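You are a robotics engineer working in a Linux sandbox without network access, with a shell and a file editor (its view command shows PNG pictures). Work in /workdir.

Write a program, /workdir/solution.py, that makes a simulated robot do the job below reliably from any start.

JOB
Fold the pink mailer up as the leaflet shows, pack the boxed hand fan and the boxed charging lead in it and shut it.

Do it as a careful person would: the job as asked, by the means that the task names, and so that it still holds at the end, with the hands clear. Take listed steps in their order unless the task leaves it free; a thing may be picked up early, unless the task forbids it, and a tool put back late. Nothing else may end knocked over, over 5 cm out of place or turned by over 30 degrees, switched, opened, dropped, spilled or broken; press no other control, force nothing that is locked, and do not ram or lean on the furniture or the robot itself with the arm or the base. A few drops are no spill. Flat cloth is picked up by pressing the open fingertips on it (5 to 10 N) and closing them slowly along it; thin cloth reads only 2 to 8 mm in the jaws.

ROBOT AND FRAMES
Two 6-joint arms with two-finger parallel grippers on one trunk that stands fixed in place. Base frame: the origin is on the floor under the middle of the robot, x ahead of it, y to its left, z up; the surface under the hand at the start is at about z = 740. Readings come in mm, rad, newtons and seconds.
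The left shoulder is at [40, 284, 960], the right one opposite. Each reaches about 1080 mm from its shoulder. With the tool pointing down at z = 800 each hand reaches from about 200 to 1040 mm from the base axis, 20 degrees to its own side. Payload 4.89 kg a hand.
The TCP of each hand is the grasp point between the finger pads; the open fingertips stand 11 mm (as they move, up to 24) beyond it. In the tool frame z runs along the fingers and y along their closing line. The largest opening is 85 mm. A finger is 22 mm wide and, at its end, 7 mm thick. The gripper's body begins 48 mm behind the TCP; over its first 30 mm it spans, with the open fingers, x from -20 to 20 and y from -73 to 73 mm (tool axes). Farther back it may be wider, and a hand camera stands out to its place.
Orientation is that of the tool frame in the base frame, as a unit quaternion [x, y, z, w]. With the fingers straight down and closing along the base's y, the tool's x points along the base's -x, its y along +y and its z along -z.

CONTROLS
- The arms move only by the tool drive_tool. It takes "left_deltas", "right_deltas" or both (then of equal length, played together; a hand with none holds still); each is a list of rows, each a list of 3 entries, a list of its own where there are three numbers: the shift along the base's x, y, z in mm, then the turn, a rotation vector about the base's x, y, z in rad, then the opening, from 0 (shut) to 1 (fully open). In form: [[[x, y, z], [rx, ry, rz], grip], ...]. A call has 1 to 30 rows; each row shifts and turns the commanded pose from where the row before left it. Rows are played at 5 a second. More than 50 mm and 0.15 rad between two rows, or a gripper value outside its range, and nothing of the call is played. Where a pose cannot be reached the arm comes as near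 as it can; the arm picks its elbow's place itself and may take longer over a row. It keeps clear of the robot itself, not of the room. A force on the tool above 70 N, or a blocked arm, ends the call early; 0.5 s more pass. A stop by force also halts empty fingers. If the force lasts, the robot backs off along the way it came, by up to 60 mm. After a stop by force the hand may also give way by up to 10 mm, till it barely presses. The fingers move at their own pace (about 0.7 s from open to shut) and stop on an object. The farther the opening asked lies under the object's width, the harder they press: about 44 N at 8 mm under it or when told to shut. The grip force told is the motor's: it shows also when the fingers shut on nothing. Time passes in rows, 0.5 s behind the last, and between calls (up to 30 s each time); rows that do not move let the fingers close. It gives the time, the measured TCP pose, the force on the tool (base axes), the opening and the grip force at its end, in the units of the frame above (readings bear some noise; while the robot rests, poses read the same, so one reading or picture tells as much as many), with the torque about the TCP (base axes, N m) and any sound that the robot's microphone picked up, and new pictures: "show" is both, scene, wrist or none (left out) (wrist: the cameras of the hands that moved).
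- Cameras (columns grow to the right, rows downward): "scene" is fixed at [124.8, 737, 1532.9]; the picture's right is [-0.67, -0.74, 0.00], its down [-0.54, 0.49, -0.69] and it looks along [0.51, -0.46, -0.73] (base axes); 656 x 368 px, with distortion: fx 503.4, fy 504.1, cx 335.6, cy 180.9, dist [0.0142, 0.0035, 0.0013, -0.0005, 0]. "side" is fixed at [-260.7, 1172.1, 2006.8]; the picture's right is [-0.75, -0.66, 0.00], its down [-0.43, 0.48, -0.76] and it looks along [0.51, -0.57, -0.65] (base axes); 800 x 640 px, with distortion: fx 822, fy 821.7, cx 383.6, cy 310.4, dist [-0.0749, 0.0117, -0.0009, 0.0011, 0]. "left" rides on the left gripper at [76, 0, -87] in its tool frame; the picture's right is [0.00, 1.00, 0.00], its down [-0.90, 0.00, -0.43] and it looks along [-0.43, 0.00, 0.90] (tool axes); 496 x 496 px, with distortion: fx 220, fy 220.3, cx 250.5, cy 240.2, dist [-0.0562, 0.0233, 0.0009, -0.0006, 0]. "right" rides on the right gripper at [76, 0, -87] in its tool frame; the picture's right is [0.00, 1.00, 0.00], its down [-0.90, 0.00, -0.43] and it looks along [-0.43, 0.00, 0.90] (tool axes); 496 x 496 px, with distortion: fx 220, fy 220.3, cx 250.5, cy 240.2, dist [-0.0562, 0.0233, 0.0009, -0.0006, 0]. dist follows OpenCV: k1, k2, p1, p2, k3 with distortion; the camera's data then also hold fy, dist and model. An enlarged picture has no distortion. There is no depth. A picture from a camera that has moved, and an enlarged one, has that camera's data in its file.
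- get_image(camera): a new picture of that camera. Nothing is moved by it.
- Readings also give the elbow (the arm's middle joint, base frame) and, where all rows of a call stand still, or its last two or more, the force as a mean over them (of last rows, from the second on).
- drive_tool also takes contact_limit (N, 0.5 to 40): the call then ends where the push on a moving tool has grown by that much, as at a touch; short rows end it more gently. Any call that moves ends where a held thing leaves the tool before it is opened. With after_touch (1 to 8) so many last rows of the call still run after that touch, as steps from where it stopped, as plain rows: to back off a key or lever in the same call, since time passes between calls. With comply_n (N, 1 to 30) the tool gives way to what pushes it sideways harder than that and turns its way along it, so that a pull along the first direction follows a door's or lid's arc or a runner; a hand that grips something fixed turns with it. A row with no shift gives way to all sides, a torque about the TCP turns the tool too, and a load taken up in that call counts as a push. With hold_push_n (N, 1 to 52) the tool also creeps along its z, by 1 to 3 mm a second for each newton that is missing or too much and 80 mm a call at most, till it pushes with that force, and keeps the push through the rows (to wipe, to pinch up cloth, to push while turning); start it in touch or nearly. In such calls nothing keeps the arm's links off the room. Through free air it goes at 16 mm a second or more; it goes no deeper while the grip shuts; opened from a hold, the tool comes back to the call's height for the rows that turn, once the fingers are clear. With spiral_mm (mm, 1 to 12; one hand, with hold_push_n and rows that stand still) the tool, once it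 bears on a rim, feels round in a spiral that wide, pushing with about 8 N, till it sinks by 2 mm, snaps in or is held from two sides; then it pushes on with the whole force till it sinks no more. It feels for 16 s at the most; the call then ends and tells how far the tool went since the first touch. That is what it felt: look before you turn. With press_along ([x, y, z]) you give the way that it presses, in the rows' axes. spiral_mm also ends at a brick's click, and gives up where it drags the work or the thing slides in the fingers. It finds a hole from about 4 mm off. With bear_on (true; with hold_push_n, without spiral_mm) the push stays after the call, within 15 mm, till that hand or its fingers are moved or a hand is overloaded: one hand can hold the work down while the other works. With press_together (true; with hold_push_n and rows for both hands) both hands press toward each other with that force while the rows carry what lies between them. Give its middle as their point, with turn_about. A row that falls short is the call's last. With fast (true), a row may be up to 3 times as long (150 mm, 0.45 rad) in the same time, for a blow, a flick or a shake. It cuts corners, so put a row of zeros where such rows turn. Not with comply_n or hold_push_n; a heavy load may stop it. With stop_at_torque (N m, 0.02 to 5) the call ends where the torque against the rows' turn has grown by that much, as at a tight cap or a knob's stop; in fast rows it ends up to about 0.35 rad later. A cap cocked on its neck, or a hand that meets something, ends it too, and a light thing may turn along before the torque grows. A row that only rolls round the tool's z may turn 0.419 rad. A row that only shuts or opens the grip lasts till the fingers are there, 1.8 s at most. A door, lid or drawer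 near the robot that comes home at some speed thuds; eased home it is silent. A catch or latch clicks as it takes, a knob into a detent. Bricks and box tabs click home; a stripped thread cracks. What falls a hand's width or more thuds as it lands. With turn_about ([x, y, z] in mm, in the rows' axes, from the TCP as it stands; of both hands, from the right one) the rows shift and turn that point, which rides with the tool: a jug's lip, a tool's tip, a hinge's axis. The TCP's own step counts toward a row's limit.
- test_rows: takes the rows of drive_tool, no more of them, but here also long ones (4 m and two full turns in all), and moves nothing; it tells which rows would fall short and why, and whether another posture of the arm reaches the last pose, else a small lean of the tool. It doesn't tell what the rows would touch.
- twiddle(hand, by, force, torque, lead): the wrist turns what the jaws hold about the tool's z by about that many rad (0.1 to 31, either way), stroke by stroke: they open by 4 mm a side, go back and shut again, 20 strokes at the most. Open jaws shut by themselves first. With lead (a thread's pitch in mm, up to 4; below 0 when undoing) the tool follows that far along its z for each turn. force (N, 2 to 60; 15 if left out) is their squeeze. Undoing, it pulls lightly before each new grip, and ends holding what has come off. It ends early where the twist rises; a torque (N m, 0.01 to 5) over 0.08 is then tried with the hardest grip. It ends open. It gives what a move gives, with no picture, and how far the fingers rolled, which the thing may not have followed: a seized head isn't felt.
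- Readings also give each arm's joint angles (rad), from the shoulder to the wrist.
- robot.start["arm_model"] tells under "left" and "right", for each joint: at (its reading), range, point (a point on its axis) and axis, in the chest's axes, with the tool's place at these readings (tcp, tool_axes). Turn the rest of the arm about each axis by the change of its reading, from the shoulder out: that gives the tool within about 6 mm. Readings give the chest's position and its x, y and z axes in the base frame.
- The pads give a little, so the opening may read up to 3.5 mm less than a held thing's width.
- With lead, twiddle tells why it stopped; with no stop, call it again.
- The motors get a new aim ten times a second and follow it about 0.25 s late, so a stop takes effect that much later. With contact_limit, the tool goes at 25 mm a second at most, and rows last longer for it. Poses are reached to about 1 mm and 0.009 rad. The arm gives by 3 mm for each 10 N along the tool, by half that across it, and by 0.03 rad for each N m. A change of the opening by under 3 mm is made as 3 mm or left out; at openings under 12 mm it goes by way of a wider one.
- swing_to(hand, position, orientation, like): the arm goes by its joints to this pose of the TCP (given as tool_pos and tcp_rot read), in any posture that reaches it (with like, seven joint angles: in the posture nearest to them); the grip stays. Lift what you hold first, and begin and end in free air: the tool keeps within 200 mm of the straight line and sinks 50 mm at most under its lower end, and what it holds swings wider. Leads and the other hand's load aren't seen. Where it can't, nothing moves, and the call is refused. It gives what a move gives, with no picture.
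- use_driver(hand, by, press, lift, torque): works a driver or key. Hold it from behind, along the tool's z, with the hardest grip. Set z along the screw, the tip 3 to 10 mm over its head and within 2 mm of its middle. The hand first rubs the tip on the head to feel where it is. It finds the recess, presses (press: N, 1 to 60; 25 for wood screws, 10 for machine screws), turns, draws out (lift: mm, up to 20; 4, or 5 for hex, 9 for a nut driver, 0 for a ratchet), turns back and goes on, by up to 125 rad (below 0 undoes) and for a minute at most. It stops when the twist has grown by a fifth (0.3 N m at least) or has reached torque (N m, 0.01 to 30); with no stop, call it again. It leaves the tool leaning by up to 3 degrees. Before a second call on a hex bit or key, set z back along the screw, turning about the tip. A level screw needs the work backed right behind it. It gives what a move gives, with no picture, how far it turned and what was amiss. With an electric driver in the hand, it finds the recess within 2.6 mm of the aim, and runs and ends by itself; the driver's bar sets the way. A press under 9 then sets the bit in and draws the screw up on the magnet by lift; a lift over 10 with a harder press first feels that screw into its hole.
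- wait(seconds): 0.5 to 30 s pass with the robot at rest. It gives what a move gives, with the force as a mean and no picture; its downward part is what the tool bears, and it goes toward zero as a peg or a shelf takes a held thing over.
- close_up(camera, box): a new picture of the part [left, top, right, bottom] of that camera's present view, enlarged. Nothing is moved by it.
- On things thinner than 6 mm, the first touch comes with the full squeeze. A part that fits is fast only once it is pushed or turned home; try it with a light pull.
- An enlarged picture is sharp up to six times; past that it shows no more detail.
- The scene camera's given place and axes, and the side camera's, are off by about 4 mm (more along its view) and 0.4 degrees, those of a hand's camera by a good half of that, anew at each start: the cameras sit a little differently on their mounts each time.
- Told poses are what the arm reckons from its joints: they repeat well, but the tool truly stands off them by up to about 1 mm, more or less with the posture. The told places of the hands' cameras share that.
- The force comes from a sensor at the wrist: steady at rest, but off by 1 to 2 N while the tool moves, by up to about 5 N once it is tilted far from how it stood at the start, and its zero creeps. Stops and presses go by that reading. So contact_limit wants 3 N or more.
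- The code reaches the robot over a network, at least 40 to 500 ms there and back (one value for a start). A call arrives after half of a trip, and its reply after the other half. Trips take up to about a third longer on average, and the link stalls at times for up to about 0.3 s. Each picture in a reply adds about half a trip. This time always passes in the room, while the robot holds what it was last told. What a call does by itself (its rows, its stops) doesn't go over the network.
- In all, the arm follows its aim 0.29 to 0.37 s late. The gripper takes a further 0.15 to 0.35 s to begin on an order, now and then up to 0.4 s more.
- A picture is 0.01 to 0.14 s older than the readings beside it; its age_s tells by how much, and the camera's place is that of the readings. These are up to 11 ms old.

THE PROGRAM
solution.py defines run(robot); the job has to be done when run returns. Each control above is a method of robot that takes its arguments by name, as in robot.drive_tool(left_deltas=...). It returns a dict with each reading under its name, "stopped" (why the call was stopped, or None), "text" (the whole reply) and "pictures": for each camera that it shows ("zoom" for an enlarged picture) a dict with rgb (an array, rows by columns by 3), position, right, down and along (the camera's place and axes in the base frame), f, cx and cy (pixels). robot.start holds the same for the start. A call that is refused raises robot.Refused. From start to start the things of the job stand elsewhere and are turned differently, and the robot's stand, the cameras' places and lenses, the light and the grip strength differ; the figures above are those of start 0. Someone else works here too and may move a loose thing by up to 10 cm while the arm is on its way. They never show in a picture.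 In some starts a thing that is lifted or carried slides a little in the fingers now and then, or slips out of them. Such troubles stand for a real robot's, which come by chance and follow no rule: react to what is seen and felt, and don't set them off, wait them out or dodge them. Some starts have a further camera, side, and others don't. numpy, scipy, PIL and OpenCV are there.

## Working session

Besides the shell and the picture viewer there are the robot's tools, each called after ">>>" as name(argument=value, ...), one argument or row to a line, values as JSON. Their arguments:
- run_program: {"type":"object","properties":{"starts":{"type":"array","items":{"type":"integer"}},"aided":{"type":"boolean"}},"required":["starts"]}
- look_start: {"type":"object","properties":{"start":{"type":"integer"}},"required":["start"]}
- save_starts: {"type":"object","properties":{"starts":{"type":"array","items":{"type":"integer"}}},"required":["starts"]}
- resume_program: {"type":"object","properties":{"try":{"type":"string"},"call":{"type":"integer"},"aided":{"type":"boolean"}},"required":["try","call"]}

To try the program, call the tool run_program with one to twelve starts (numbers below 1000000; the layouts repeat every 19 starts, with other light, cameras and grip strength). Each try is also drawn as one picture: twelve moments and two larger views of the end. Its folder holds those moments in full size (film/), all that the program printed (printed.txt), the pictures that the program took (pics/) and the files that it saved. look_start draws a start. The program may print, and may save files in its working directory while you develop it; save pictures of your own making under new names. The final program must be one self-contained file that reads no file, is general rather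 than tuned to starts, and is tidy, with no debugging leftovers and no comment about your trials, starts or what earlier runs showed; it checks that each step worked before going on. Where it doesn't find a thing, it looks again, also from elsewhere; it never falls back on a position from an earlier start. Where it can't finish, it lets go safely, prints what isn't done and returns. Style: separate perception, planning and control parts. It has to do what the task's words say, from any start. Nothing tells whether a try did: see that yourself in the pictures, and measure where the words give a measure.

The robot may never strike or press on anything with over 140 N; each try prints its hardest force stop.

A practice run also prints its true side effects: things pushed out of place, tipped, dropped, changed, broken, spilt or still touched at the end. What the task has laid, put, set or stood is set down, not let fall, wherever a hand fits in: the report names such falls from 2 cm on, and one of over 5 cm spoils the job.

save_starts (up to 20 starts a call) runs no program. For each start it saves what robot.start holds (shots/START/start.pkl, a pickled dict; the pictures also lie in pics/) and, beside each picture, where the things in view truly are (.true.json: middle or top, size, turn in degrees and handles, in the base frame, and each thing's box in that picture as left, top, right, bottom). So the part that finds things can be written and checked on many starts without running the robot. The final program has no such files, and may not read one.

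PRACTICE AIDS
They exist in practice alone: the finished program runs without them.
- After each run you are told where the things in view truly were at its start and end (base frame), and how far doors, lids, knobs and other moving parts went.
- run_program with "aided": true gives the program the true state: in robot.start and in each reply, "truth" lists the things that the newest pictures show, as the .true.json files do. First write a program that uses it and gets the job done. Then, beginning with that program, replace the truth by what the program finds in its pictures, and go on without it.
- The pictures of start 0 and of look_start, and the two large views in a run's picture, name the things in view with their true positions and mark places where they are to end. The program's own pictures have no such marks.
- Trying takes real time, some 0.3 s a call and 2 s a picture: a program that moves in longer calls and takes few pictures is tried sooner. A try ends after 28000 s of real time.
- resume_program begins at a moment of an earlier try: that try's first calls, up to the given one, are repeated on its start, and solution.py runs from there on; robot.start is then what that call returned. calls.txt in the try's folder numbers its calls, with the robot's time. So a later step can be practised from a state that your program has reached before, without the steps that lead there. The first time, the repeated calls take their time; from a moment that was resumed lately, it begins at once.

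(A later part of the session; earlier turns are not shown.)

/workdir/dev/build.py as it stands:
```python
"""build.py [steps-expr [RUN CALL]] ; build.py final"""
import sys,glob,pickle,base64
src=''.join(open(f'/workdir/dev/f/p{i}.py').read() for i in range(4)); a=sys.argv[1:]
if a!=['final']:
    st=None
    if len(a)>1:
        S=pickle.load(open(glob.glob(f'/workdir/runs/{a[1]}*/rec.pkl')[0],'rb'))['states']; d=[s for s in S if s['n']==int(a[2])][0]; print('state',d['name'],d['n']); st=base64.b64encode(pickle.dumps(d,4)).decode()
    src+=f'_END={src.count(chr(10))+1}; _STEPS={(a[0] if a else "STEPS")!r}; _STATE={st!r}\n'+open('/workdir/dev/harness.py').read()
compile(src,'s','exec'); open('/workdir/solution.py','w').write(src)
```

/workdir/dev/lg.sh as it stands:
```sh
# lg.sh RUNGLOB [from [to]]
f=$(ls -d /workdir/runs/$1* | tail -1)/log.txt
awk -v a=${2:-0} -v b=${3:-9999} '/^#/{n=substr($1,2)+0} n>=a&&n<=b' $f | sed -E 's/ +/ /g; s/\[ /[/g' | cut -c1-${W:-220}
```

```bash
cd /workdir; W=400 bash dev/lg.sh 061_start304 196 216 | sed -E "s/'stopped': 'stopped in row.*one'/slip/" | cut -c1-140; cd dev; python3 build.py final; cd ..; awk 'length>110' solution.py | wc -l; python3 -m pyflakes solution.py 2>&1 | head; grep -nE "open\(|pickle|truth|print\(" solution.py; mkdir -p dev/v/062; cp dev/f/p*.py dev/v/062/
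```

```text
#196 368 roll_side_flap:1358 L[-87 -4 41][0 -1 2]g52.0 lI=30 lR=97
#197 371 lock_side_wall:1368 L[-92 -4 27][0 0 0]g35.1 lI=51 lR=100 !! {slip}
#198 372 lock_side_wall:1368 L[-94 -3 17][-3 1 6]g35.1 lI=57
#199 375 lock_side_wall:1369 L[-102 -3 16][3 -4 6]g17.7 lI=98 lR=74
#200 376 lock_side_wall:1372 L[-105 -3 16][-2 0 5]g9.1 lI=109 lR=71
#201 379 lock_side_wall:1372 L[-105 -3 14][-3 0 0]g9.1 lI=100 lR=80
#202 380 lock_side_wall:1378 L[-105 -2 9][-2 -2 12]g9.1 !! {'heard': 'click, click'}
#203 382 lock_side_wall:1378 L[-106 -2 6][-3 0 12]g9.1 lI=99 lR=82
#204 383 lock_side_wall:1378 L[-105 -2 5][-3 -2 18]g9.1 
#205 384 lock_side_wall:1378 L[-105 -2 5][-3 -4 23]g9.1 lI=94 lR=86
#206 385 lock_side_wall:1378 L[-105 -2 4][-4 -6 29]g9.1 lI=93 lR=88
#207 386 lock_side_wall:1378 L[-105 -3 5][0 1 2]g11.7 lI=91
#208 387 lock_side_wall:1378 L[-105 -2 5][-1 -3 10]g12.0 
#209 389 lock_side_wall:1378 L[-105 -2 4][0 -5 14]g11.7 
#210 390 lock_side_wall:1378 L[-104 -2 4][0 -5 22]g12.0 lI=90 lR=90
#211 391 lock_side_wall:1378 L[-104 -2 4][0 -6 29]g12.0 lI=87 lR=93
#212 396 lock_side_wall:1381 
#213 398 lock_side_wall:1382 L[-103 -1 5][0 0 0]g20.8 
#214 399 lock_side_wall:1383 L[-104 -4 19][0 0 -1]g20.8 
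#215 402 pinch:1095 L[-105 -4 20][-3 -1 -1]g9.6 
#216 404 clear_hand:1717 L[-104 -4 21][-1 -1 -1]g26.5 
0
python3.13: No module named pyflakes
1743:            print(f"Stopped: {error}. Not done: {'; '.join(name for name, _ in STEPS[index:])}.")
1746:        print("The mailer is folded, packed and shut.")
1751:            print(f"The {NAME[side]} hand could not be taken clear: {error}.")
```

>>> run_program(
  starts=[320,321,322,323,324,325,326,327,329,331,333,335],
)

```text
start 320: the program ran to its end; ended at 708 s after 353 calls; force stops 0; side effects: none; picture: runs/062_start320/film.png
truly, at the start (base frame, mm): pink mailer middle [636.0, 176.0, 741.0], turned -86.0 degrees; boxed hand fan middle [628.0, -204.0, 758.0], turned -26.0 degrees; pink mailer inside top [640.0, 176.0, 743.0], turned -86.0 degrees; boxed charging lead middle [858.0, -189.0, 749.0], turned 147.0 degrees; electric cross screwdriver middle [663.0, -521.0, 899.0], turned 0.0 degrees; pink mailer left back ear middle [729.0, 318.0, 741.0], turned to 0.0 degrees (shut 90.0, open 0.0); cross screwdriver middle [748.0, -521.0, 841.0], turned 0.0 degrees; pink mailer left outer wall middle [625.0, 321.0, 741.0], turned to -0.0 degrees (shut 90.0, open 0.0); way bar (green end pushed in: it drives in; red: o middle [663.0, -525.0, 848.0], slid to 5.0 (shut -5.0, open 5.0); pink mailer left wall top middle [622.0, 362.0, 741.0], turned to 0.0 degrees (shut 90.0, open 0.0); pink mailer left inner wall middle [619.0, 402.0, 741.0], turned to 0.0 degrees (shut 90.0, open 0.0); pink mailer back wall middle [740.0, 183.0, 741.0], turned to -0.0 degrees (shut 90.0, open 0.0); pink mailer left lid wing middle [833.0, 316.0, 741.0], turned to 0.0 degrees (shut 90.0, open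 0.0); pink mailer left front ear middle [524.0, 303.0, 741.0], turned to -0.0 degrees (shut 90.0, open 0.0); electric cross screwdriver shaft middle [663.0, -520.0, 795.0], turned to -0.0 degrees (shut 0.0, open 360.0); pink mailer lid middle [842.0, 191.0, 741.0], turned to -0.0 degrees (shut 90.0, open 0.0)
truly, at the end (base frame, mm): pink mailer middle [646.0, 88.0, 741.0], turned -90.0 degrees; boxed hand fan middle [622.0, 89.0, 761.0], turned -90.0 degrees; pink mailer inside top [650.0, 88.0, 743.0], turned -90.0 degrees; boxed charging lead middle [677.0, 88.0, 752.0], turned 90.0 degrees; pink mailer right wall top middle [646.0, -17.0, 817.0], turned to 88.1 degrees (shut 90.0, open 0.0); pink mailer left wall top middle [645.0, 193.0, 817.0], turned to 87.9 degrees (shut 90.0, open 0.0); pink mailer right outer wall middle [646.0, -20.0, 779.0], turned to 89.6 degrees (shut 90.0, open 0.0); pink mailer right lid wing middle [646.0, -9.0, 786.0], turned to 89.2 degrees (shut 90.0, open 0.0); pink mailer left outer wall middle [645.0, 197.0, 779.0], turned to 89.6 degrees (shut 90.0, open 0.0); pink mailer left lid wing middle [646.0, 185.0, 786.0], turned to 89.2 degrees (shut 90.0, open 0.0); pink mailer right back ear middle [681.0, -17.0, 777.0], turned to 89.6 degrees (shut 90.0, open 0.0); pink mailer left back ear middle [681.0, 193.0, 777.0], turned to 89.6 degrees (shut 90.0, open 0.0); pink mailer right inner wall middle [646.0, -13.0, 780.0], turned to 91.4 degrees (shut 90.0, open 0.0); pink mailer left inner wall middle [645.0, 189.0, 780.0], turned to 91.5 degrees (shut 90.0, open 0.0); pink mailer right front ear middle [609.0, -17.0, 778.0], turned to 89.6 degrees (shut 90.0, open 0.0); pink mailer left front ear middle [609.0, 193.0, 778.0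], turned to 89.6 degrees (shut 90.0, open 0.0)
truly, parts that move: pink mailer left back ear turns from 90 (shut) to 0 (open) degrees: 0 at the start, -36.6 to 151.8 on the way, 89.6 at the end; pink mailer left outer wall turns from 90 (shut) to 0 (open) degrees: -0 at the start, -0.2 to 90.3 on the way, 89.6 at the end; way bar (green end pushed in: it drives in; red: o slides from -5 (shut) to 5 (open) mm: 5 at the start, 5 to 5 on the way, 5 at the end; pink mailer left wall top turns from 90 (shut) to 0 (open) degrees: 0 at the start, -0.8 to 99.5 on the way, 87.9 at the end; pink mailer left inner wall turns from 90 (shut) to 0 (open) degrees: 0 at the start, 0 to 107.1 on the way, 91.5 at the end; pink mailer back wall turns from 90 (shut) to 0 (open) degrees: -0 at the start, -0 to 150.3 on the way, 91 at the end; pink mailer left lid wing turns from 90 (shut) to 0 (open) degrees: 0 at the start, 0 to 96.4 on the way, 89.2 at the end; pink mailer left front ear turns from 90 (shut) to 0 (open) degrees: -0 at the start, -27.9 to 154.7 on the way, 89.6 at the end
The mailer is folded, packed and shut.

start 321: the program ran to its end; ended at 686 s after 369 calls; force stops 0; side effects: none; picture: runs/062_start321/film.png
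truly, at the start (base frame, mm): pink mailer middle [629.0, 232.0, 741.0], turned -106.0 degrees; boxed hand fan middle [586.0, -156.0, 758.0], turned 72.0 degrees; pink mailer inside top [633.0, 230.0, 743.0], turned -106.0 degrees; boxed charging lead middle [897.0, -72.0, 749.0], turned 80.0 degrees; pink mailer left outer wall middle [670.0, 372.0, 741.0], turned to -0.0 degrees (shut 90.0, open 0.0); pink mailer left front ear middle [569.0, 390.0, 741.0], turned to -0.0 degrees (shut 90.0, open 0.0); pink mailer left wall top middle [682.0, 411.0, 741.0], turned to 0.0 degrees (shut 90.0, open 0.0); pink mailer left inner wall middle [693.0, 450.0, 741.0], turned to 0.0 degrees (shut 90.0, open 0.0); pink mailer front wall middle [530.0, 261.0, 741.0], turned to 0.0 degrees (shut 90.0, open 0.0); pink mailer left back ear middle [766.0, 332.0, 741.0], turned to 0.0 degrees (shut 90.0, open 0.0); electric cross screwdriver middle [663.0, -471.0, 899.0], turned 0.0 degrees; pink mailer back wall middle [729.0, 202.0, 741.0], turned to -0.0 degrees (shut 90.0, open 0.0); pink mailer right inner wall middle [565.0, 14.0, 741.0], turned to 0.0 degrees (shut 90.0, open 0.0); way bar (green end pushed in: it drives in; red: o middle [663.0, -475.0, 848.0], slid to 5.0 (shut -5.0, open 5.0); pink mailer right wall top middle [577.0, 52.0, 741.0], turned to 0.0 degrees (shut 90.0, open 0.0); cross screwdriver middle [748.0, -471.0, 841.0], turned 0.0 degrees
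truly, at the end (base frame, mm): pink mailer middle [646.0, 125.0, 741.0], turned -89.0 degrees; boxed hand fan middle [622.0, 122.0, 761.0], turned 92.0 degrees; pink mailer inside top [650.0, 125.0, 743.0], turned -89.0 degrees; boxed charging lead middle [677.0, 126.0, 752.0], turned 91.0 degrees; pink mailer right wall top middle [648.0, 19.0, 817.0], turned to 89.4 degrees (shut 90.0, open 0.0); pink mailer left wall top middle [645.0, 230.0, 816.0], turned to 91.8 degrees (shut 90.0, open 0.0); pink mailer right lid wing middle [648.0, 27.0, 788.0], turned to 89.2 degrees (shut 90.0, open 0.0); pink mailer left lid wing middle [645.0, 222.0, 788.0], turned to 89.2 degrees (shut 90.0, open 0.0); pink mailer right outer wall middle [648.0, 16.0, 779.0], turned to 89.6 degrees (shut 90.0, open 0.0); pink mailer left outer wall middle [644.0, 233.0, 779.0], turned to 89.6 degrees (shut 90.0, open 0.0); pink mailer left back ear middle [680.0, 230.0, 777.0], turned to 89.6 degrees (shut 90.0, open 0.0); pink mailer right back ear middle [684.0, 20.0, 777.0], turned to 89.6 degrees (shut 90.0, open 0.0); pink mailer right inner wall middle [648.0, 23.0, 780.0], turned to 90.1 degrees (shut 90.0, open 0.0); pink mailer left inner wall middle [645.0, 226.0, 779.0], turned to 87.7 degrees (shut 90.0, open 0.0); pink mailer right front ear middle [612.0, 19.0, 778.0], turned to 89.6 degrees (shut 90.0, open 0.0); pink mailer left front ear middle [608.0, 229.0, 778.0], turned to 89.6 degrees (shut 90.0, open 0.0)
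truly, parts that move: pink mailer left outer wall turns from 90 (shut) to 0 (open) degrees: -0 at the start, -0.6 to 90.3 on the way, 89.6 at the end; pink mailer left front ear turns from 90 (shut) to 0 (open) degrees: -0 at the start, -31.5 to 156.5 on the way, 89.6 at the end; pink mailer left wall top turns from 90 (shut) to 0 (open) degrees: 0 at the start, -0.7 to 99.4 on the way, 91.8 at the end; pink mailer left inner wall turns from 90 (shut) to 0 (open) degrees: 0 at the start, 0 to 99.1 on the way, 87.7 at the end; pink mailer front wall turns from 90 (shut) to 0 (open) degrees: 0 at the start, 0 to 148.1 on the way, 89.3 at the end; pink mailer left back ear turns from 90 (shut) to 0 (open) degrees: 0 at the start, -38.6 to 150.7 on the way, 89.6 at the end; pink mailer back wall turns from 90 (shut) to 0 (open) degrees: -0 at the start, -0 to 150.8 on the way, 91 at the end; pink mailer right inner wall turns from 90 (shut) to 0 (open) degrees: 0 at the start, 0 to 109.3 on the way, 90.1 at the end
The mailer is folded, packed and shut.

start 322: the program ran to its end; ended at 686 s after 357 calls; force stops 0; side effects: none; picture: runs/062_start322/film.png
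truly, at the start (base frame, mm): pink mailer middle [630.0, 38.0, 741.0], turned -103.0 degrees; boxed hand fan middle [583.0, -269.0, 758.0], turned 167.0 degrees; pink mailer inside top [634.0, 37.0, 743.0], turned -103.0 degrees; boxed charging lead middle [867.0, -297.0, 749.0], turned 126.0 degrees; electric cross screwdriver middle [613.0, -621.0, 899.0], turned 0.0 degrees; pink mailer left wall top middle [673.0, 220.0, 741.0], turned to 0.0 degrees (shut 90.0, open 0.0); pink mailer left outer wall middle [664.0, 180.0, 741.0], turned to -0.0 degrees (shut 90.0, open 0.0); pink mailer left inner wall middle [682.0, 259.0, 741.0], turned to 0.0 degrees (shut 90.0, open 0.0); pink mailer left front ear middle [561.0, 193.0, 741.0], turned to -0.0 degrees (shut 90.0, open 0.0); pink mailer left back ear middle [761.0, 146.0, 741.0], turned to 0.0 degrees (shut 90.0, open 0.0); cross screwdriver middle [698.0, -621.0, 841.0], turned 0.0 degrees; way bar (green end pushed in: it drives in; red: o middle [613.0, -626.0, 848.0], slid to 5.0 (shut -5.0, open 5.0); pink mailer front wall middle [529.0, 62.0, 741.0], turned to 0.0 degrees (shut 90.0, open 0.0); pink mailer back wall middle [732.0, 14.0, 741.0], turned to -0.0 degrees (shut 90.0, open 0.0); electric cross screwdriver shaft middle [613.0, -620.0, 795.0], turned to -0.0 degrees (shut 0.0, open 360.0); pink mailer left lid wing middle [861.0, 113.0, 741.0], turned to 0.0 degrees (shut 90.0, open 0.0)
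truly, at the end (base frame, mm): pink mailer middle [648.0, 91.0, 741.0], turned -89.0 degrees; boxed hand fan middle [624.0, 89.0, 761.0], turned -89.0 degrees; pink mailer inside top [652.0, 91.0, 743.0], turned -89.0 degrees; boxed charging lead middle [678.0, 93.0, 752.0], turned 91.0 degrees; pink mailer left wall top middle [646.0, 196.0, 817.0], turned to 90.0 degrees (shut 90.0, open 0.0); pink mailer right wall top middle [651.0, -14.0, 817.0], turned to 90.2 degrees (shut 90.0, open 0.0); pink mailer left lid wing middle [646.0, 189.0, 787.0], turned to 89.2 degrees (shut 90.0, open 0.0); pink mailer left outer wall middle [646.0, 200.0, 779.0], turned to 89.6 degrees (shut 90.0, open 0.0); pink mailer right lid wing middle [650.0, -6.0, 787.0], turned to 89.2 degrees (shut 90.0, open 0.0); pink mailer right outer wall middle [651.0, -17.0, 779.0], turned to 89.6 degrees (shut 90.0, open 0.0); pink mailer left back ear middle [681.0, 197.0, 777.0], turned to 89.6 degrees (shut 90.0, open 0.0); pink mailer right back ear middle [686.0, -13.0, 777.0], turned to 89.6 degrees (shut 90.0, open 0.0); pink mailer left inner wall middle [646.0, 193.0, 780.0], turned to 89.5 degrees (shut 90.0, open 0.0); pink mailer right inner wall middle [650.0, -10.0, 779.0], turned to 89.3 degrees (shut 90.0, open 0.0); pink mailer right front ear middle [614.0, -15.0, 778.0], turned to 89.6 degrees (shut 90.0, open 0.0); pink mailer left front ear middle [609.0, 195.0, 778.0], turned to 89.6 degrees (shut 90.0, open 0.0)
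truly, parts that move: pink mailer left wall top turns from 90 (shut) to 0 (open) degrees: 0 at the start, -0.8 to 98.4 on the way, 90 at the end; pink mailer left outer wall turns from 90 (shut) to 0 (open) degrees: -0 at the start, -1.5 to 90.3 on the way, 89.6 at the end; pink mailer left inner wall turns from 90 (shut) to 0 (open) degrees: 0 at the start, 0 to 108.5 on the way, 89.5 at the end; pink mailer left front ear turns from 90 (shut) to 0 (open) degrees: -0 at the start, -37.1 to 156.1 on the way, 89.6 at the end; pink mailer left back ear turns from 90 (shut) to 0 (open) degrees: 0 at the start, -36.3 to 152.3 on the way, 89.6 at the end; way bar (green end pushed in: it drives in; red: o slides from -5 (shut) to 5 (open) mm: 5 at the start, 5 to 5 on the way, 5 at the end; pink mailer front wall turns from 90 (shut) to 0 (open) degrees: 0 at the start, 0 to 149.4 on the way, 89.3 at the end; pink mailer back wall turns from 90 (shut) to 0 (open) degrees: -0 at the start, -0 to 150.2 on the way, 91 at the end
The mailer is folded, packed and shut.

start 323: the program ran to its end; ended at 716 s after 351 calls; force stops 0; side effects: none; picture: runs/062_start323/film.png
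truly, at the start (base frame, mm): pink mailer middle [576.0, 110.0, 741.0], turned -114.0 degrees; boxed hand fan middle [637.0, -236.0, 758.0], turned 93.0 degrees; pink mailer inside top [579.0, 109.0, 743.0], turned -114.0 degrees; boxed charging lead middle [762.0, -195.0, 749.0], turned 73.0 degrees; electric cross screwdriver middle [563.0, -521.0, 899.0], turned 0.0 degrees; pink mailer left outer wall middle [636.0, 244.0, 741.0], turned to -0.0 degrees (shut 90.0, open 0.0); pink mailer left wall top middle [652.0, 281.0, 741.0], turned to 0.0 degrees (shut 90.0, open 0.0); pink mailer left inner wall middle [669.0, 318.0, 741.0], turned to 0.0 degrees (shut 90.0, open 0.0); pink mailer left back ear middle [725.0, 191.0, 741.0], turned to 0.0 degrees (shut 90.0, open 0.0); pink mailer left front ear middle [538.0, 276.0, 741.0], turned to -0.0 degrees (shut 90.0, open 0.0); pink mailer right inner wall middle [483.0, -97.0, 741.0], turned to 0.0 degrees (shut 90.0, open 0.0); way bar (green end pushed in: it drives in; red: o middle [563.0, -526.0, 848.0], slid to 5.0 (shut -5.0, open 5.0); cross screwdriver middle [648.0, -521.0, 841.0], turned 0.0 degrees; pink mailer right wall top middle [499.0, -60.0, 741.0], turned to 0.0 degrees (shut 90.0, open 0.0); pink mailer back wall middle [671.0, 68.0, 741.0], turned to -0.0 degrees (shut 90.0, open 0.0); pink mailer front wall middle [481.0, 153.0, 741.0], turned to 0.0 degrees (shut 90.0, open 0.0)
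truly, at the end (base frame, mm): pink mailer middle [649.0, 102.0, 741.0], turned -89.0 degrees; boxed hand fan middle [625.0, 103.0, 761.0], turned 91.0 degrees; pink mailer inside top [653.0, 102.0, 743.0], turned -89.0 degrees; boxed charging lead middle [679.0, 103.0, 752.0], turned 91.0 degrees; pink mailer left wall top middle [646.0, 207.0, 817.0], turned to 89.4 degrees (shut 90.0, open 0.0); pink mailer right wall top middle [651.0, -3.0, 817.0], turned to 88.7 degrees (shut 90.0, open 0.0); pink mailer left lid wing middle [647.0, 200.0, 787.0], turned to 89.2 degrees (shut 90.0, open 0.0); pink mailer left outer wall middle [646.0, 211.0, 779.0], turned to 89.6 degrees (shut 90.0, open 0.0); pink mailer right lid wing middle [651.0, 5.0, 787.0], turned to 89.2 degrees (shut 90.0, open 0.0); pink mailer left back ear middle [682.0, 208.0, 777.0], turned to 89.6 degrees (shut 90.0, open 0.0); pink mailer right outer wall middle [651.0, -6.0, 779.0], turned to 89.6 degrees (shut 90.0, open 0.0); pink mailer left inner wall middle [646.0, 204.0, 780.0], turned to 90.1 degrees (shut 90.0, open 0.0); pink mailer right back ear middle [686.0, -2.0, 777.0], turned to 89.6 degrees (shut 90.0, open 0.0); pink mailer right inner wall middle [651.0, 1.0, 780.0], turned to 90.8 degrees (shut 90.0, open 0.0); pink mailer left front ear middle [610.0, 207.0, 778.0], turned to 89.6 degrees (shut 90.0, open 0.0); pink mailer right front ear middle [614.0, -4.0, 778.0], turned to 89.6 degrees (shut 90.0, open 0.0)
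truly, parts that move: pink mailer left outer wall turns from 90 (shut) to 0 (open) degrees: -0 at the start, -0.4 to 90.3 on the way, 89.6 at the end; pink mailer left wall top turns from 90 (shut) to 0 (open) degrees: 0 at the start, -0.8 to 99.6 on the way, 89.4 at the end; pink mailer left inner wall turns from 90 (shut) to 0 (open) degrees: 0 at the start, 0 to 108.4 on the way, 90.1 at the end; pink mailer left back ear turns from 90 (shut) to 0 (open) degrees: 0 at the start, -34.2 to 151.6 on the way, 89.6 at the end; pink mailer left front ear turns from 90 (shut) to 0 (open) degrees: -0 at the start, -38.8 to 155 on the way, 89.6 at the end; pink mailer right inner wall turns from 90 (shut) to 0 (open) degrees: 0 at the start, 0 to 110.3 on the way, 90.8 at the end; way bar (green end pushed in: it drives in; red: o slides from -5 (shut) to 5 (open) mm: 5 at the start, 5 to 5 on the way, 5 at the end; pink mailer right wall top turns from 90 (shut) to 0 (open) degrees: 0 at the start, -0.8 to 99.4 on the way, 88.7 at the end
The mailer is folded, packed and shut.

start 324: the program ran to its end; ended at 651 s after 355 calls; force stops 0; side effects: none; picture: runs/062_start324/film.png
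truly, at the start (base frame, mm): pink mailer middle [645.0, 202.0, 741.0], turned -60.0 degrees; boxed hand fan middle [742.0, -208.0, 758.0], turned -117.0 degrees; pink mailer inside top [648.0, 204.0, 743.0], turned -60.0 degrees; boxed charging lead middle [616.0, -165.0, 749.0], turned 164.0 degrees; pink mailer left front ear middle [489.0, 269.0, 741.0], turned to -0.0 degrees (shut 90.0, open 0.0); pink mailer left outer wall middle [573.0, 329.0, 741.0], turned to -0.0 degrees (shut 90.0, open 0.0); pink mailer left wall top middle [552.0, 365.0, 741.0], turned to 0.0 degrees (shut 90.0, open 0.0); pink mailer left inner wall middle [533.0, 400.0, 741.0], turned to 0.0 degrees (shut 90.0, open 0.0); pink mailer front wall middle [555.0, 151.0, 741.0], turned to 0.0 degrees (shut 90.0, open 0.0); pink mailer left back ear middle [667.0, 370.0, 741.0], turned to 0.0 degrees (shut 90.0, open 0.0); electric cross screwdriver middle [663.0, -521.0, 899.0], turned 0.0 degrees; pink mailer back wall middle [735.0, 254.0, 741.0], turned to -0.0 degrees (shut 90.0, open 0.0); pink mailer right front ear middle [622.0, 34.0, 741.0], turned to -0.0 degrees (shut 90.0, open 0.0); way bar (green end pushed in: it drives in; red: o middle [663.0, -526.0, 848.0], slid to 5.0 (shut -5.0, open 5.0); pink mailer left lid wing middle [763.0, 413.0, 741.0], turned to 0.0 degrees (shut 90.0, open 0.0); cross screwdriver middle [748.0, -521.0, 841.0], turned 0.0 degrees
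truly, at the end (base frame, mm): pink mailer middle [641.0, 120.0, 741.0], turned -89.0 degrees; boxed hand fan middle [619.0, 121.0, 761.0], turned -90.0 degrees; pink mailer inside top [645.0, 120.0, 743.0], turned -89.0 degrees; boxed charging lead middle [674.0, 119.0, 752.0], turned -89.0 degrees; pink mailer right wall top middle [642.0, 15.0, 817.0], turned to 87.7 degrees (shut 90.0, open 0.0); pink mailer left wall top middle [640.0, 225.0, 817.0], turned to 88.6 degrees (shut 90.0, open 0.0); pink mailer right lid wing middle [642.0, 23.0, 787.0], turned to 89.2 degrees (shut 90.0, open 0.0); pink mailer left lid wing middle [640.0, 217.0, 787.0], turned to 89.2 degrees (shut 90.0, open 0.0); pink mailer right outer wall middle [642.0, 12.0, 779.0], turned to 89.6 degrees (shut 90.0, open 0.0); pink mailer left outer wall middle [639.0, 229.0, 779.0], turned to 89.6 degrees (shut 90.0, open 0.0); pink mailer left back ear middle [675.0, 226.0, 777.0], turned to 89.6 degrees (shut 90.0, open 0.0); pink mailer right back ear middle [678.0, 15.0, 777.0], turned to 89.6 degrees (shut 90.0, open 0.0); pink mailer right inner wall middle [642.0, 19.0, 780.0], turned to 91.7 degrees (shut 90.0, open 0.0); pink mailer left inner wall middle [640.0, 221.0, 780.0], turned to 90.9 degrees (shut 90.0, open 0.0); pink mailer right front ear middle [605.0, 14.0, 778.0], turned to 89.6 degrees (shut 90.0, open 0.0); pink mailer left front ear middle [603.0, 225.0, 778.0], turned to 89.6 degrees (shut 90.0, open 0.0)
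truly, parts that move: pink mailer left front ear turns from 90 (shut) to 0 (open) degrees: -0 at the start, -37 to 153.3 on the way, 89.6 at the end; pink mailer left outer wall turns from 90 (shut) to 0 (open) degrees: -0 at the start, -0.8 to 90.3 on the way, 89.6 at the end; pink mailer left wall top turns from 90 (shut) to 0 (open) degrees: 0 at the start, -0.7 to 99.6 on the way, 88.6 at the end; pink mailer left inner wall turns from 90 (shut) to 0 (open) degrees: 0 at the start, 0 to 108.7 on the way, 90.9 at the end; pink mailer front wall turns from 90 (shut) to 0 (open) degrees: 0 at the start, 0 to 149.3 on the way, 89.3 at the end; pink mailer left back ear turns from 90 (shut) to 0 (open) degrees: 0 at the start, -31 to 151.9 on the way, 89.6 at the end; pink mailer back wall turns from 90 (shut) to 0 (open) degrees: -0 at the start, -0 to 148.9 on the way, 91 at the end; pink mailer right front ear turns from 90 (shut) to 0 (open) degrees: -0 at the start, -37 to 153.6 on the way, 89.6 at the end
The mailer is folded, packed and shut.

start 325: the program ran to its end; ended at 685 s after 358 calls; force stops 0; side effects: none; picture: runs/062_start325/film.png
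truly, at the start (base frame, mm): pink mailer middle [579.0, 152.0, 741.0], turned -101.0 degrees; boxed hand fan middle [646.0, -226.0, 758.0], turned -38.0 degrees; pink mailer inside top [583.0, 151.0, 743.0], turned -101.0 degrees; boxed charging lead middle [872.0, -91.0, 749.0], turned 144.0 degrees; electric cross screwdriver middle [613.0, -571.0, 899.0], turned 0.0 degrees; cross screwdriver middle [698.0, -571.0, 841.0], turned 0.0 degrees; pink mailer left outer wall middle [608.0, 295.0, 741.0], turned to -0.0 degrees (shut 90.0, open 0.0); pink mailer left back ear middle [706.0, 264.0, 741.0], turned to 0.0 degrees (shut 90.0, open 0.0); pink mailer back wall middle [681.0, 131.0, 741.0], turned to -0.0 degrees (shut 90.0, open 0.0); pink mailer left wall top middle [616.0, 335.0, 741.0], turned to 0.0 degrees (shut 90.0, open 0.0); way bar (green end pushed in: it drives in; red: o middle [613.0, -575.0, 848.0], slid to 5.0 (shut -5.0, open 5.0); pink mailer left front ear middle [505.0, 305.0, 741.0], turned to -0.0 degrees (shut 90.0, open 0.0); pink mailer front wall middle [477.0, 172.0, 741.0], turned to 0.0 degrees (shut 90.0, open 0.0); pink mailer left inner wall middle [624.0, 374.0, 741.0], turned to 0.0 degrees (shut 90.0, open 0.0); pink mailer left lid wing middle [807.0, 233.0, 741.0], turned to 0.0 degrees (shut 90.0, open 0.0); electric cross screwdriver shaft middle [613.0, -570.0, 795.0], turned to -0.0 degrees (shut 0.0, open 360.0)
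truly, at the end (base frame, mm): pink mailer middle [643.0, 88.0, 741.0], turned -89.0 degrees; boxed hand fan middle [618.0, 89.0, 761.0], turned -90.0 degrees; pink mailer inside top [647.0, 88.0, 743.0], turned -89.0 degrees; pink mailer right wall top middle [644.0, -17.0, 816.0], turned to 90.4 degrees (shut 90.0, open 0.0); pink mailer left wall top middle [642.0, 193.0, 817.0], turned to 87.9 degrees (shut 90.0, open 0.0); pink mailer right outer wall middle [644.0, -21.0, 779.0], turned to 89.6 degrees (shut 90.0, open 0.0); pink mailer right lid wing middle [645.0, -10.0, 786.0], turned to 89.2 degrees (shut 90.0, open 0.0); pink mailer left outer wall middle [642.0, 196.0, 779.0], turned to 89.6 degrees (shut 90.0, open 0.0); pink mailer left lid wing middle [643.0, 185.0, 786.0], turned to 89.2 degrees (shut 90.0, open 0.0); pink mailer right back ear middle [680.0, -17.0, 777.0], turned to 89.6 degrees (shut 90.0, open 0.0); pink mailer left back ear middle [678.0, 193.0, 777.0], turned to 89.6 degrees (shut 90.0, open 0.0); pink mailer right inner wall middle [644.0, -14.0, 779.0], turned to 89.0 degrees (shut 90.0, open 0.0); pink mailer left inner wall middle [642.0, 189.0, 780.0], turned to 91.6 degrees (shut 90.0, open 0.0); pink mailer right front ear middle [607.0, -18.0, 778.0], turned to 89.6 degrees (shut 90.0, open 0.0); pink mailer left front ear middle [605.0, 192.0, 778.0], turned to 89.6 degrees (shut 90.0, open 0.0); pink mailer lid middle [643.0, 88.0, 814.0], turned to 91.0 degrees (shut 90.0, open 0.0)
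truly, parts that move: pink mailer left outer wall turns from 90 (shut) to 0 (open) degrees: -0 at the start, -1.1 to 90.3 on the way, 89.6 at the end; pink mailer left back ear turns from 90 (shut) to 0 (open) degrees: 0 at the start, -29.8 to 153 on the way, 89.6 at the end; pink mailer back wall turns from 90 (shut) to 0 (open) degrees: -0 at the start, -0 to 148.7 on the way, 91 at the end; pink mailer left wall top turns from 90 (shut) to 0 (open) degrees: 0 at the start, -0.8 to 99.5 on the way, 87.9 at the end; way bar (green end pushed in: it drives in; red: o slides from -5 (shut) to 5 (open) mm: 5 at the start, 5 to 5 on the way, 5 at the end; pink mailer left front ear turns from 90 (shut) to 0 (open) degrees: -0 at the start, -43 to 154.9 on the way, 89.6 at the end; pink mailer front wall turns from 90 (shut) to 0 (open) degrees: 0 at the start, 0 to 150.8 on the way, 89.3 at the end; pink mailer left inner wall turns from 90 (shut) to 0 (open) degrees: 0 at the start, 0 to 108.2 on the way, 91.6 at the end
The mailer is folded, packed and shut.

start 326: the program ran to its end; ended at 771 s after 358 calls; force stops 0; side effects: none; picture: runs/062_start326/film.png
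truly, at the start (base frame, mm): pink mailer middle [589.0, 142.0, 741.0], turned -85.0 degrees; boxed hand fan middle [652.0, -192.0, 758.0], turned 171.0 degrees; pink mailer inside top [593.0, 142.0, 743.0], turned -85.0 degrees; boxed charging lead middle [903.0, -57.0, 749.0], turned 30.0 degrees; pink mailer left outer wall middle [576.0, 287.0, 741.0], turned to -0.0 degrees (shut 90.0, open 0.0); pink mailer left back ear middle [680.0, 285.0, 741.0], turned to 0.0 degrees (shut 90.0, open 0.0); pink mailer left wall top middle [573.0, 328.0, 741.0], turned to 0.0 degrees (shut 90.0, open 0.0); electric cross screwdriver middle [613.0, -471.0, 899.0], turned 0.0 degrees; pink mailer left inner wall middle [569.0, 368.0, 741.0], turned to 0.0 degrees (shut 90.0, open 0.0); pink mailer right inner wall middle [609.0, -85.0, 741.0], turned to 0.0 degrees (shut 90.0, open 0.0); pink mailer left front ear middle [475.0, 267.0, 741.0], turned to -0.0 degrees (shut 90.0, open 0.0); pink mailer back wall middle [693.0, 151.0, 741.0], turned to -0.0 degrees (shut 90.0, open 0.0); cross screwdriver middle [698.0, -471.0, 841.0], turned 0.0 degrees; pink mailer left lid wing middle [784.0, 284.0, 741.0], turned to 0.0 degrees (shut 90.0, open 0.0); pink mailer right wall top middle [605.0, -45.0, 741.0], turned to 0.0 degrees (shut 90.0, open 0.0); way bar (green end pushed in: it drives in; red: o middle [613.0, -476.0, 848.0], slid to 5.0 (shut -5.0, open 5.0)
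truly, at the end (base frame, mm): pink mailer middle [645.0, 90.0, 741.0], turned -90.0 degrees; boxed hand fan middle [619.0, 92.0, 761.0], turned -90.0 degrees; pink mailer inside top [649.0, 90.0, 743.0], turned -90.0 degrees; boxed charging lead middle [676.0, 90.0, 752.0], turned 90.0 degrees; pink mailer right wall top middle [645.0, -15.0, 817.0], turned to 89.2 degrees (shut 90.0, open 0.0); pink mailer left wall top middle [645.0, 196.0, 817.0], turned to 89.6 degrees (shut 90.0, open 0.0); pink mailer right lid wing middle [645.0, -7.0, 787.0], turned to 89.2 degrees (shut 90.0, open 0.0); pink mailer left lid wing middle [645.0, 188.0, 787.0], turned to 89.2 degrees (shut 90.0, open 0.0); pink mailer right outer wall middle [645.0, -18.0, 779.0], turned to 89.6 degrees (shut 90.0, open 0.0); pink mailer left outer wall middle [645.0, 199.0, 779.0], turned to 89.6 degrees (shut 90.0, open 0.0); pink mailer right back ear middle [681.0, -15.0, 777.0], turned to 89.6 degrees (shut 90.0, open 0.0); pink mailer left back ear middle [681.0, 196.0, 777.0], turned to 89.6 degrees (shut 90.0, open 0.0); pink mailer right inner wall middle [645.0, -11.0, 780.0], turned to 90.3 degrees (shut 90.0, open 0.0); pink mailer left inner wall middle [645.0, 192.0, 780.0], turned to 89.8 degrees (shut 90.0, open 0.0); pink mailer right front ear middle [608.0, -15.0, 778.0], turned to 89.6 degrees (shut 90.0, open 0.0); pink mailer left front ear middle [608.0, 196.0, 778.0], turned to 89.6 degrees (shut 90.0, open 0.0)
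truly, parts that move: pink mailer left outer wall turns from 90 (shut) to 0 (open) degrees: -0 at the start, -0.1 to 90.3 on the way, 89.6 at the end; pink mailer left back ear turns from 90 (shut) to 0 (open) degrees: 0 at the start, -36.7 to 150.9 on the way, 89.6 at the end; pink mailer left wall top turns from 90 (shut) to 0 (open) degrees: 0 at the start, -0.8 to 99.7 on the way, 89.6 at the end; pink mailer left inner wall turns from 90 (shut) to 0 (open) degrees: 0 at the start, 0 to 109.6 on the way, 89.8 at the end; pink mailer right inner wall turns from 90 (shut) to 0 (open) degrees: 0 at the start, 0 to 109.7 on the way, 90.3 at the end; pink mailer left front ear turns from 90 (shut) to 0 (open) degrees: -0 at the start, -27.9 to 154.1 on the way, 89.6 at the end; pink mailer back wall turns from 90 (shut) to 0 (open) degrees: -0 at the start, -0 to 150.3 on the way, 91 at the end; pink mailer left lid wing turns from 90 (shut) to 0 (open) degrees: 0 at the start, 0 to 96.7 on the way, 89.2 at the end
The mailer is folded, packed and shut.

start 327: the program ran to its end; ended at 782 s after 355 calls; force stops 0; side effects: none; picture: runs/062_start327/film.png
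truly, at the start (base frame, mm): pink mailer middle [674.0, 67.0, 741.0], turned -86.0 degrees; boxed hand fan middle [914.0, -215.0, 758.0], turned -177.0 degrees; pink mailer inside top [678.0, 68.0, 743.0], turned -86.0 degrees; boxed charging lead middle [673.0, -284.0, 749.0], turned 114.0 degrees; pink mailer left front ear middle [562.0, 195.0, 741.0], turned to -0.0 degrees (shut 90.0, open 0.0); pink mailer left outer wall middle [664.0, 213.0, 741.0], turned to -0.0 degrees (shut 90.0, open 0.0); pink mailer front wall middle [571.0, 60.0, 741.0], turned to 0.0 degrees (shut 90.0, open 0.0); pink mailer left wall top middle [661.0, 254.0, 741.0], turned to 0.0 degrees (shut 90.0, open 0.0); pink mailer left inner wall middle [658.0, 294.0, 741.0], turned to 0.0 degrees (shut 90.0, open 0.0); pink mailer left back ear middle [767.0, 209.0, 741.0], turned to 0.0 degrees (shut 90.0, open 0.0); pink mailer back wall middle [778.0, 75.0, 741.0], turned to -0.0 degrees (shut 90.0, open 0.0); pink mailer right front ear middle [581.0, -75.0, 741.0], turned to -0.0 degrees (shut 90.0, open 0.0); electric cross screwdriver middle [713.0, -621.0, 899.0], turned 0.0 degrees; pink mailer right outer wall middle [684.0, -78.0, 741.0], turned to -0.0 degrees (shut 90.0, open 0.0); pink mailer right inner wall middle [690.0, -159.0, 741.0], turned to 0.0 degrees (shut 90.0, open 0.0); pink mailer left lid wing middle [872.0, 207.0, 741.0], turned to 0.0 degrees (shut 90.0, open 0.0)
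truly, at the end (base frame, mm): pink mailer middle [650.0, 89.0, 741.0], turned -90.0 degrees; boxed hand fan middle [624.0, 88.0, 761.0], turned -90.0 degrees; pink mailer inside top [654.0, 89.0, 743.0], turned -90.0 degrees; boxed charging lead middle [678.0, 89.0, 752.0], turned 90.0 degrees; pink mailer right wall top middle [650.0, -17.0, 817.0], turned to 87.8 degrees (shut 90.0, open 0.0); pink mailer left wall top middle [649.0, 194.0, 817.0], turned to 88.1 degrees (shut 90.0, open 0.0); pink mailer right outer wall middle [650.0, -20.0, 779.0], turned to 89.6 degrees (shut 90.0, open 0.0); pink mailer right lid wing middle [651.0, -9.0, 786.0], turned to 89.2 degrees (shut 90.0, open 0.0); pink mailer left outer wall middle [649.0, 197.0, 779.0], turned to 89.6 degrees (shut 90.0, open 0.0); pink mailer left lid wing middle [650.0, 186.0, 786.0], turned to 89.2 degrees (shut 90.0, open 0.0); pink mailer right back ear middle [686.0, -16.0, 777.0], turned to 89.6 degrees (shut 90.0, open 0.0); pink mailer left back ear middle [685.0, 194.0, 777.0], turned to 89.6 degrees (shut 90.0, open 0.0); pink mailer right inner wall middle [650.0, -13.0, 780.0], turned to 91.7 degrees (shut 90.0, open 0.0); pink mailer left inner wall middle [649.0, 190.0, 780.0], turned to 91.4 degrees (shut 90.0, open 0.0); pink mailer right front ear middle [613.0, -17.0, 778.0], turned to 89.6 degrees (shut 90.0, open 0.0); pink mailer left front ear middle [612.0, 193.0, 778.0], turned to 89.6 degrees (shut 90.0, open 0.0)
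truly, parts that move: pink mailer left front ear turns from 90 (shut) to 0 (open) degrees: -0 at the start, -28.3 to 154.2 on the way, 89.6 at the end; pink mailer left outer wall turns from 90 (shut) to 0 (open) degrees: -0 at the start, -0.3 to 90.3 on the way, 89.6 at the end; pink mailer front wall turns from 90 (shut) to 0 (open) degrees: 0 at the start, 0 to 147.4 on the way, 89.3 at the end; pink mailer left wall top turns from 90 (shut) to 0 (open) degrees: 0 at the start, -0.8 to 99.6 on the way, 88.1 at the end; pink mailer left inner wall turns from 90 (shut) to 0 (open) degrees: 0 at the start, 0 to 109.7 on the way, 91.4 at the end; pink mailer left back ear turns from 90 (shut) to 0 (open) degrees: 0 at the start, -32.4 to 152.1 on the way, 89.6 at the end; pink mailer back wall turns from 90 (shut) to 0 (open) degrees: -0 at the start, -0 to 149.2 on the way, 91 at the end; pink mailer right front ear turns from 90 (shut) to 0 (open) degrees: -0 at the start, -28.3 to 153.6 on the way, 89.6 at the end
The mailer is folded, packed and shut.

start 329: the program ran to its end; ended at 647 s after 352 calls; force stops 0; side effects: none; picture: runs/062_start329/film.png
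truly, at the start (base frame, mm): pink mailer middle [668.0, 113.0, 741.0], turned -103.0 degrees; boxed hand fan middle [913.0, -215.0, 758.0], turned 176.0 degrees; pink mailer inside top [672.0, 112.0, 743.0], turned -103.0 degrees; boxed charging lead middle [750.0, -193.0, 749.0], turned -147.0 degrees; electric cross screwdriver middle [613.0, -571.0, 899.0], turned 0.0 degrees; cross screwdriver middle [698.0, -571.0, 841.0], turned 0.0 degrees; way bar (green end pushed in: it drives in; red: o middle [613.0, -575.0, 848.0], slid to 5.0 (shut -5.0, open 5.0); pink mailer left inner wall middle [721.0, 334.0, 741.0], turned to 0.0 degrees (shut 90.0, open 0.0); pink mailer left wall top middle [711.0, 295.0, 741.0], turned to 0.0 degrees (shut 90.0, open 0.0); pink mailer left outer wall middle [702.0, 255.0, 741.0], turned to -0.0 degrees (shut 90.0, open 0.0); pink mailer left front ear middle [600.0, 268.0, 741.0], turned to -0.0 degrees (shut 90.0, open 0.0); electric cross screwdriver shaft middle [613.0, -570.0, 795.0], turned to -0.0 degrees (shut 0.0, open 360.0); pink mailer right inner wall middle [615.0, -108.0, 741.0], turned to 0.0 degrees (shut 90.0, open 0.0); pink mailer left back ear middle [799.0, 220.0, 741.0], turned to 0.0 degrees (shut 90.0, open 0.0); pink mailer right wall top middle [625.0, -69.0, 741.0], turned to 0.0 degrees (shut 90.0, open 0.0); mailer leaflet middle [852.0, 590.0, 873.0], turned -82.0 degrees
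truly, at the end (base frame, mm): pink mailer middle [643.0, 94.0, 741.0], turned -90.0 degrees; boxed hand fan middle [619.0, 92.0, 761.0], turned -89.0 degrees; pink mailer inside top [647.0, 94.0, 743.0], turned -90.0 degrees; boxed charging lead middle [676.0, 95.0, 752.0], turned -89.0 degrees; pink mailer right wall top middle [644.0, -11.0, 817.0], turned to 88.9 degrees (shut 90.0, open 0.0); pink mailer left wall top middle [643.0, 199.0, 817.0], turned to 88.6 degrees (shut 90.0, open 0.0); pink mailer right lid wing middle [645.0, -3.0, 786.0], turned to 89.2 degrees (shut 90.0, open 0.0); pink mailer right outer wall middle [644.0, -14.0, 779.0], turned to 89.6 degrees (shut 90.0, open 0.0); pink mailer left lid wing middle [643.0, 192.0, 786.0], turned to 89.2 degrees (shut 90.0, open 0.0); pink mailer left outer wall middle [642.0, 203.0, 779.0], turned to 89.6 degrees (shut 90.0, open 0.0); pink mailer right back ear middle [680.0, -11.0, 777.0], turned to 89.6 degrees (shut 90.0, open 0.0); pink mailer left back ear middle [678.0, 200.0, 777.0], turned to 89.6 degrees (shut 90.0, open 0.0); pink mailer right inner wall middle [644.0, -7.0, 780.0], turned to 90.5 degrees (shut 90.0, open 0.0); pink mailer left inner wall middle [643.0, 196.0, 780.0], turned to 90.8 degrees (shut 90.0, open 0.0); pink mailer right front ear middle [607.0, -11.0, 778.0], turned to 89.6 degrees (shut 90.0, open 0.0); pink mailer left front ear middle [606.0, 199.0, 778.0], turned to 89.6 degrees (shut 90.0, open 0.0)
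truly, parts that move: way bar (green end pushed in: it drives in; red: o slides from -5 (shut) to 5 (open) mm: 5 at the start, 5 to 5 on the way, 5 at the end; pink mailer left inner wall turns from 90 (shut) to 0 (open) degrees: 0 at the start, 0 to 110.6 on the way, 90.8 at the end; pink mailer left wall top turns from 90 (shut) to 0 (open) degrees: 0 at the start, -0.8 to 99.6 on the way, 88.6 at the end; pink mailer left outer wall turns from 90 (shut) to 0 (open) degrees: -0 at the start, -0.5 to 90.3 on the way, 89.6 at the end; pink mailer left front ear turns from 90 (shut) to 0 (open) degrees: -0 at the start, -30.9 to 156.8 on the way, 89.6 at the end; electric cross screwdriver shaft turns from 0 (shut) to 360 (open) degrees: -0 at the start, -0 to -0 on the way, -0 at the end; pink mailer right inner wall turns from 90 (shut) to 0 (open) degrees: 0 at the start, 0 to 109.3 on the way, 90.5 at the end; pink mailer left back ear turns from 90 (shut) to 0 (open) degrees: 0 at the start, -37.5 to 151.6 on the way, 89.6 at the end
The mailer is folded, packed and shut.

start 331: the program ran to its end; ended at 666 s after 357 calls; force stops 0; side effects: none; picture: runs/062_start331/film.png
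truly, at the start (base frame, mm): pink mailer middle [661.0, 166.0, 741.0], turned -92.0 degrees; boxed hand fan middle [614.0, -175.0, 758.0], turned -153.0 degrees; pink mailer inside top [665.0, 166.0, 743.0], turned -92.0 degrees; boxed charging lead middle [856.0, -171.0, 749.0], turned -97.0 degrees; pink mailer left front ear middle [562.0, 304.0, 741.0], turned to -0.0 degrees (shut 90.0, open 0.0); pink mailer front wall middle [557.0, 169.0, 741.0], turned to 0.0 degrees (shut 90.0, open 0.0); pink mailer right inner wall middle [654.0, -61.0, 741.0], turned to 0.0 degrees (shut 90.0, open 0.0); pink mailer left outer wall middle [665.0, 312.0, 741.0], turned to -0.0 degrees (shut 90.0, open 0.0); pink mailer left wall top middle [667.0, 353.0, 741.0], turned to 0.0 degrees (shut 90.0, open 0.0); pink mailer right wall top middle [656.0, -20.0, 741.0], turned to 0.0 degrees (shut 90.0, open 0.0); pink mailer left inner wall middle [668.0, 393.0, 741.0], turned to 0.0 degrees (shut 90.0, open 0.0); pink mailer right outer wall middle [657.0, 20.0, 741.0], turned to -0.0 degrees (shut 90.0, open 0.0); pink mailer right front ear middle [554.0, 34.0, 741.0], turned to -0.0 degrees (shut 90.0, open 0.0); pink mailer left back ear middle [768.0, 298.0, 741.0], turned to 0.0 degrees (shut 90.0, open 0.0); pink mailer back wall middle [765.0, 163.0, 741.0], turned to -0.0 degrees (shut 90.0, open 0.0); electric cross screwdriver middle [663.0, -521.0, 899.0], turned 0.0 degrees
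truly, at the end (base frame, mm): pink mailer middle [676.0, 104.0, 741.0], turned -90.0 degrees; boxed hand fan middle [653.0, 105.0, 761.0], turned -89.0 degrees; pink mailer inside top [680.0, 104.0, 743.0], turned -90.0 degrees; boxed charging lead middle [707.0, 106.0, 752.0], turned -90.0 degrees; pink mailer right wall top middle [677.0, -1.0, 817.0], turned to 88.3 degrees (shut 90.0, open 0.0); pink mailer left wall top middle [676.0, 209.0, 817.0], turned to 88.1 degrees (shut 90.0, open 0.0); pink mailer right lid wing middle [677.0, 6.0, 786.0], turned to 89.2 degrees (shut 90.0, open 0.0); pink mailer right outer wall middle [677.0, -5.0, 779.0], turned to 89.6 degrees (shut 90.0, open 0.0); pink mailer left lid wing middle [676.0, 201.0, 786.0], turned to 89.2 degrees (shut 90.0, open 0.0); pink mailer left outer wall middle [676.0, 212.0, 779.0], turned to 89.6 degrees (shut 90.0, open 0.0); pink mailer right back ear middle [713.0, -1.0, 777.0], turned to 89.6 degrees (shut 90.0, open 0.0); pink mailer left back ear middle [711.0, 209.0, 777.0], turned to 89.6 degrees (shut 90.0, open 0.0); pink mailer right inner wall middle [677.0, 2.0, 780.0], turned to 91.2 degrees (shut 90.0, open 0.0); pink mailer left inner wall middle [676.0, 205.0, 780.0], turned to 91.3 degrees (shut 90.0, open 0.0); pink mailer right front ear middle [640.0, -2.0, 778.0], turned to 89.6 degrees (shut 90.0, open 0.0); pink mailer left front ear middle [639.0, 209.0, 778.0], turned to 89.6 degrees (shut 90.0, open 0.0)
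truly, parts that move: pink mailer left front ear turns from 90 (shut) to 0 (open) degrees: -0 at the start, -35.9 to 152.6 on the way, 89.6 at the end; pink mailer front wall turns from 90 (shut) to 0 (open) degrees: 0 at the start, 0 to 149.1 on the way, 89.3 at the end; pink mailer right inner wall turns from 90 (shut) to 0 (open) degrees: 0 at the start, 0 to 109.8 on the way, 91.2 at the end; pink mailer left outer wall turns from 90 (shut) to 0 (open) degrees: -0 at the start, -0.6 to 90.3 on the way, 89.6 at the end; pink mailer left wall top turns from 90 (shut) to 0 (open) degrees: 0 at the start, -0.7 to 99.5 on the way, 88.1 at the end; pink mailer right wall top turns from 90 (shut) to 0 (open) degrees: 0 at the start, -1.5 to 99.4 on the way, 88.3 at the end; pink mailer left inner wall turns from 90 (shut) to 0 (open) degrees: 0 at the start, 0 to 110.3 on the way, 91.3 at the end; pink mailer right outer wall turns from 90 (shut) to 0 (open) degrees: -0 at the start, -0 to 90.3 on the way, 89.6 at the end
The mailer is folded, packed and shut.

start 333: the program ran to its end; ended at 670 s after 357 calls; force stops 0; side effects: none; picture: runs/062_start333/film.png
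truly, at the start (base frame, mm): pink mailer middle [670.0, 133.0, 741.0], turned -98.0 degrees; boxed hand fan middle [713.0, -230.0, 758.0], turned -113.0 degrees; pink mailer inside top [674.0, 133.0, 743.0], turned -98.0 degrees; boxed charging lead middle [909.0, -132.0, 749.0], turned -103.0 degrees; pink mailer right inner wall middle [640.0, -92.0, 741.0], turned to 0.0 degrees (shut 90.0, open 0.0); pink mailer right wall top middle [645.0, -52.0, 741.0], turned to 0.0 degrees (shut 90.0, open 0.0); pink mailer front wall middle [567.0, 147.0, 741.0], turned to 0.0 degrees (shut 90.0, open 0.0); pink mailer left front ear middle [586.0, 281.0, 741.0], turned to -0.0 degrees (shut 90.0, open 0.0); pink mailer right outer wall middle [651.0, -12.0, 741.0], turned to 0.0 degrees (shut 90.0, open 0.0); pink mailer right front ear middle [551.0, 13.0, 741.0], turned to -0.0 degrees (shut 90.0, open 0.0); pink mailer left outer wall middle [690.0, 278.0, 741.0], turned to 0.0 degrees (shut 90.0, open 0.0); pink mailer right back ear middle [754.0, -15.0, 741.0], turned to 0.0 degrees (shut 90.0, open 0.0); pink mailer left wall top middle [695.0, 318.0, 741.0], turned to 0.0 degrees (shut 90.0, open 0.0); pink mailer left inner wall middle [701.0, 358.0, 741.0], turned to 0.0 degrees (shut 90.0, open 0.0); pink mailer back wall middle [774.0, 119.0, 741.0], turned to -0.0 degrees (shut 90.0, open 0.0); pink mailer left back ear middle [790.0, 253.0, 741.0], turned to 0.0 degrees (shut 90.0, open 0.0)
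truly, at the end (base frame, mm): pink mailer middle [645.0, 99.0, 741.0], turned -90.0 degrees; boxed hand fan middle [620.0, 100.0, 761.0], turned -90.0 degrees; pink mailer inside top [649.0, 99.0, 743.0], turned -90.0 degrees; boxed charging lead middle [676.0, 98.0, 752.0], turned -90.0 degrees; pink mailer right wall top middle [645.0, -7.0, 817.0], turned to 88.4 degrees (shut 90.0, open 0.0); pink mailer left wall top middle [644.0, 204.0, 817.0], turned to 90.1 degrees (shut 90.0, open 0.0); pink mailer right lid wing middle [645.0, 1.0, 787.0], turned to 89.2 degrees (shut 90.0, open 0.0); pink mailer left lid wing middle [644.0, 196.0, 787.0], turned to 89.2 degrees (shut 90.0, open 0.0); pink mailer right outer wall middle [645.0, -10.0, 779.0], turned to 89.6 degrees (shut 90.0, open 0.0); pink mailer left outer wall middle [644.0, 207.0, 779.0], turned to 89.6 degrees (shut 90.0, open 0.0); pink mailer left back ear middle [680.0, 204.0, 777.0], turned to 89.6 degrees (shut 90.0, open 0.0); pink mailer right inner wall middle [645.0, -3.0, 780.0], turned to 91.1 degrees (shut 90.0, open 0.0); pink mailer left inner wall middle [644.0, 200.0, 780.0], turned to 89.3 degrees (shut 90.0, open 0.0); pink mailer right front ear middle [608.0, -7.0, 778.0], turned to 89.6 degrees (shut 90.0, open 0.0); pink mailer left front ear middle [607.0, 204.0, 778.0], turned to 89.6 degrees (shut 90.0, open 0.0); pink mailer lid middle [645.0, 99.0, 816.0], turned to 89.7 degrees (shut 90.0, open 0.0)
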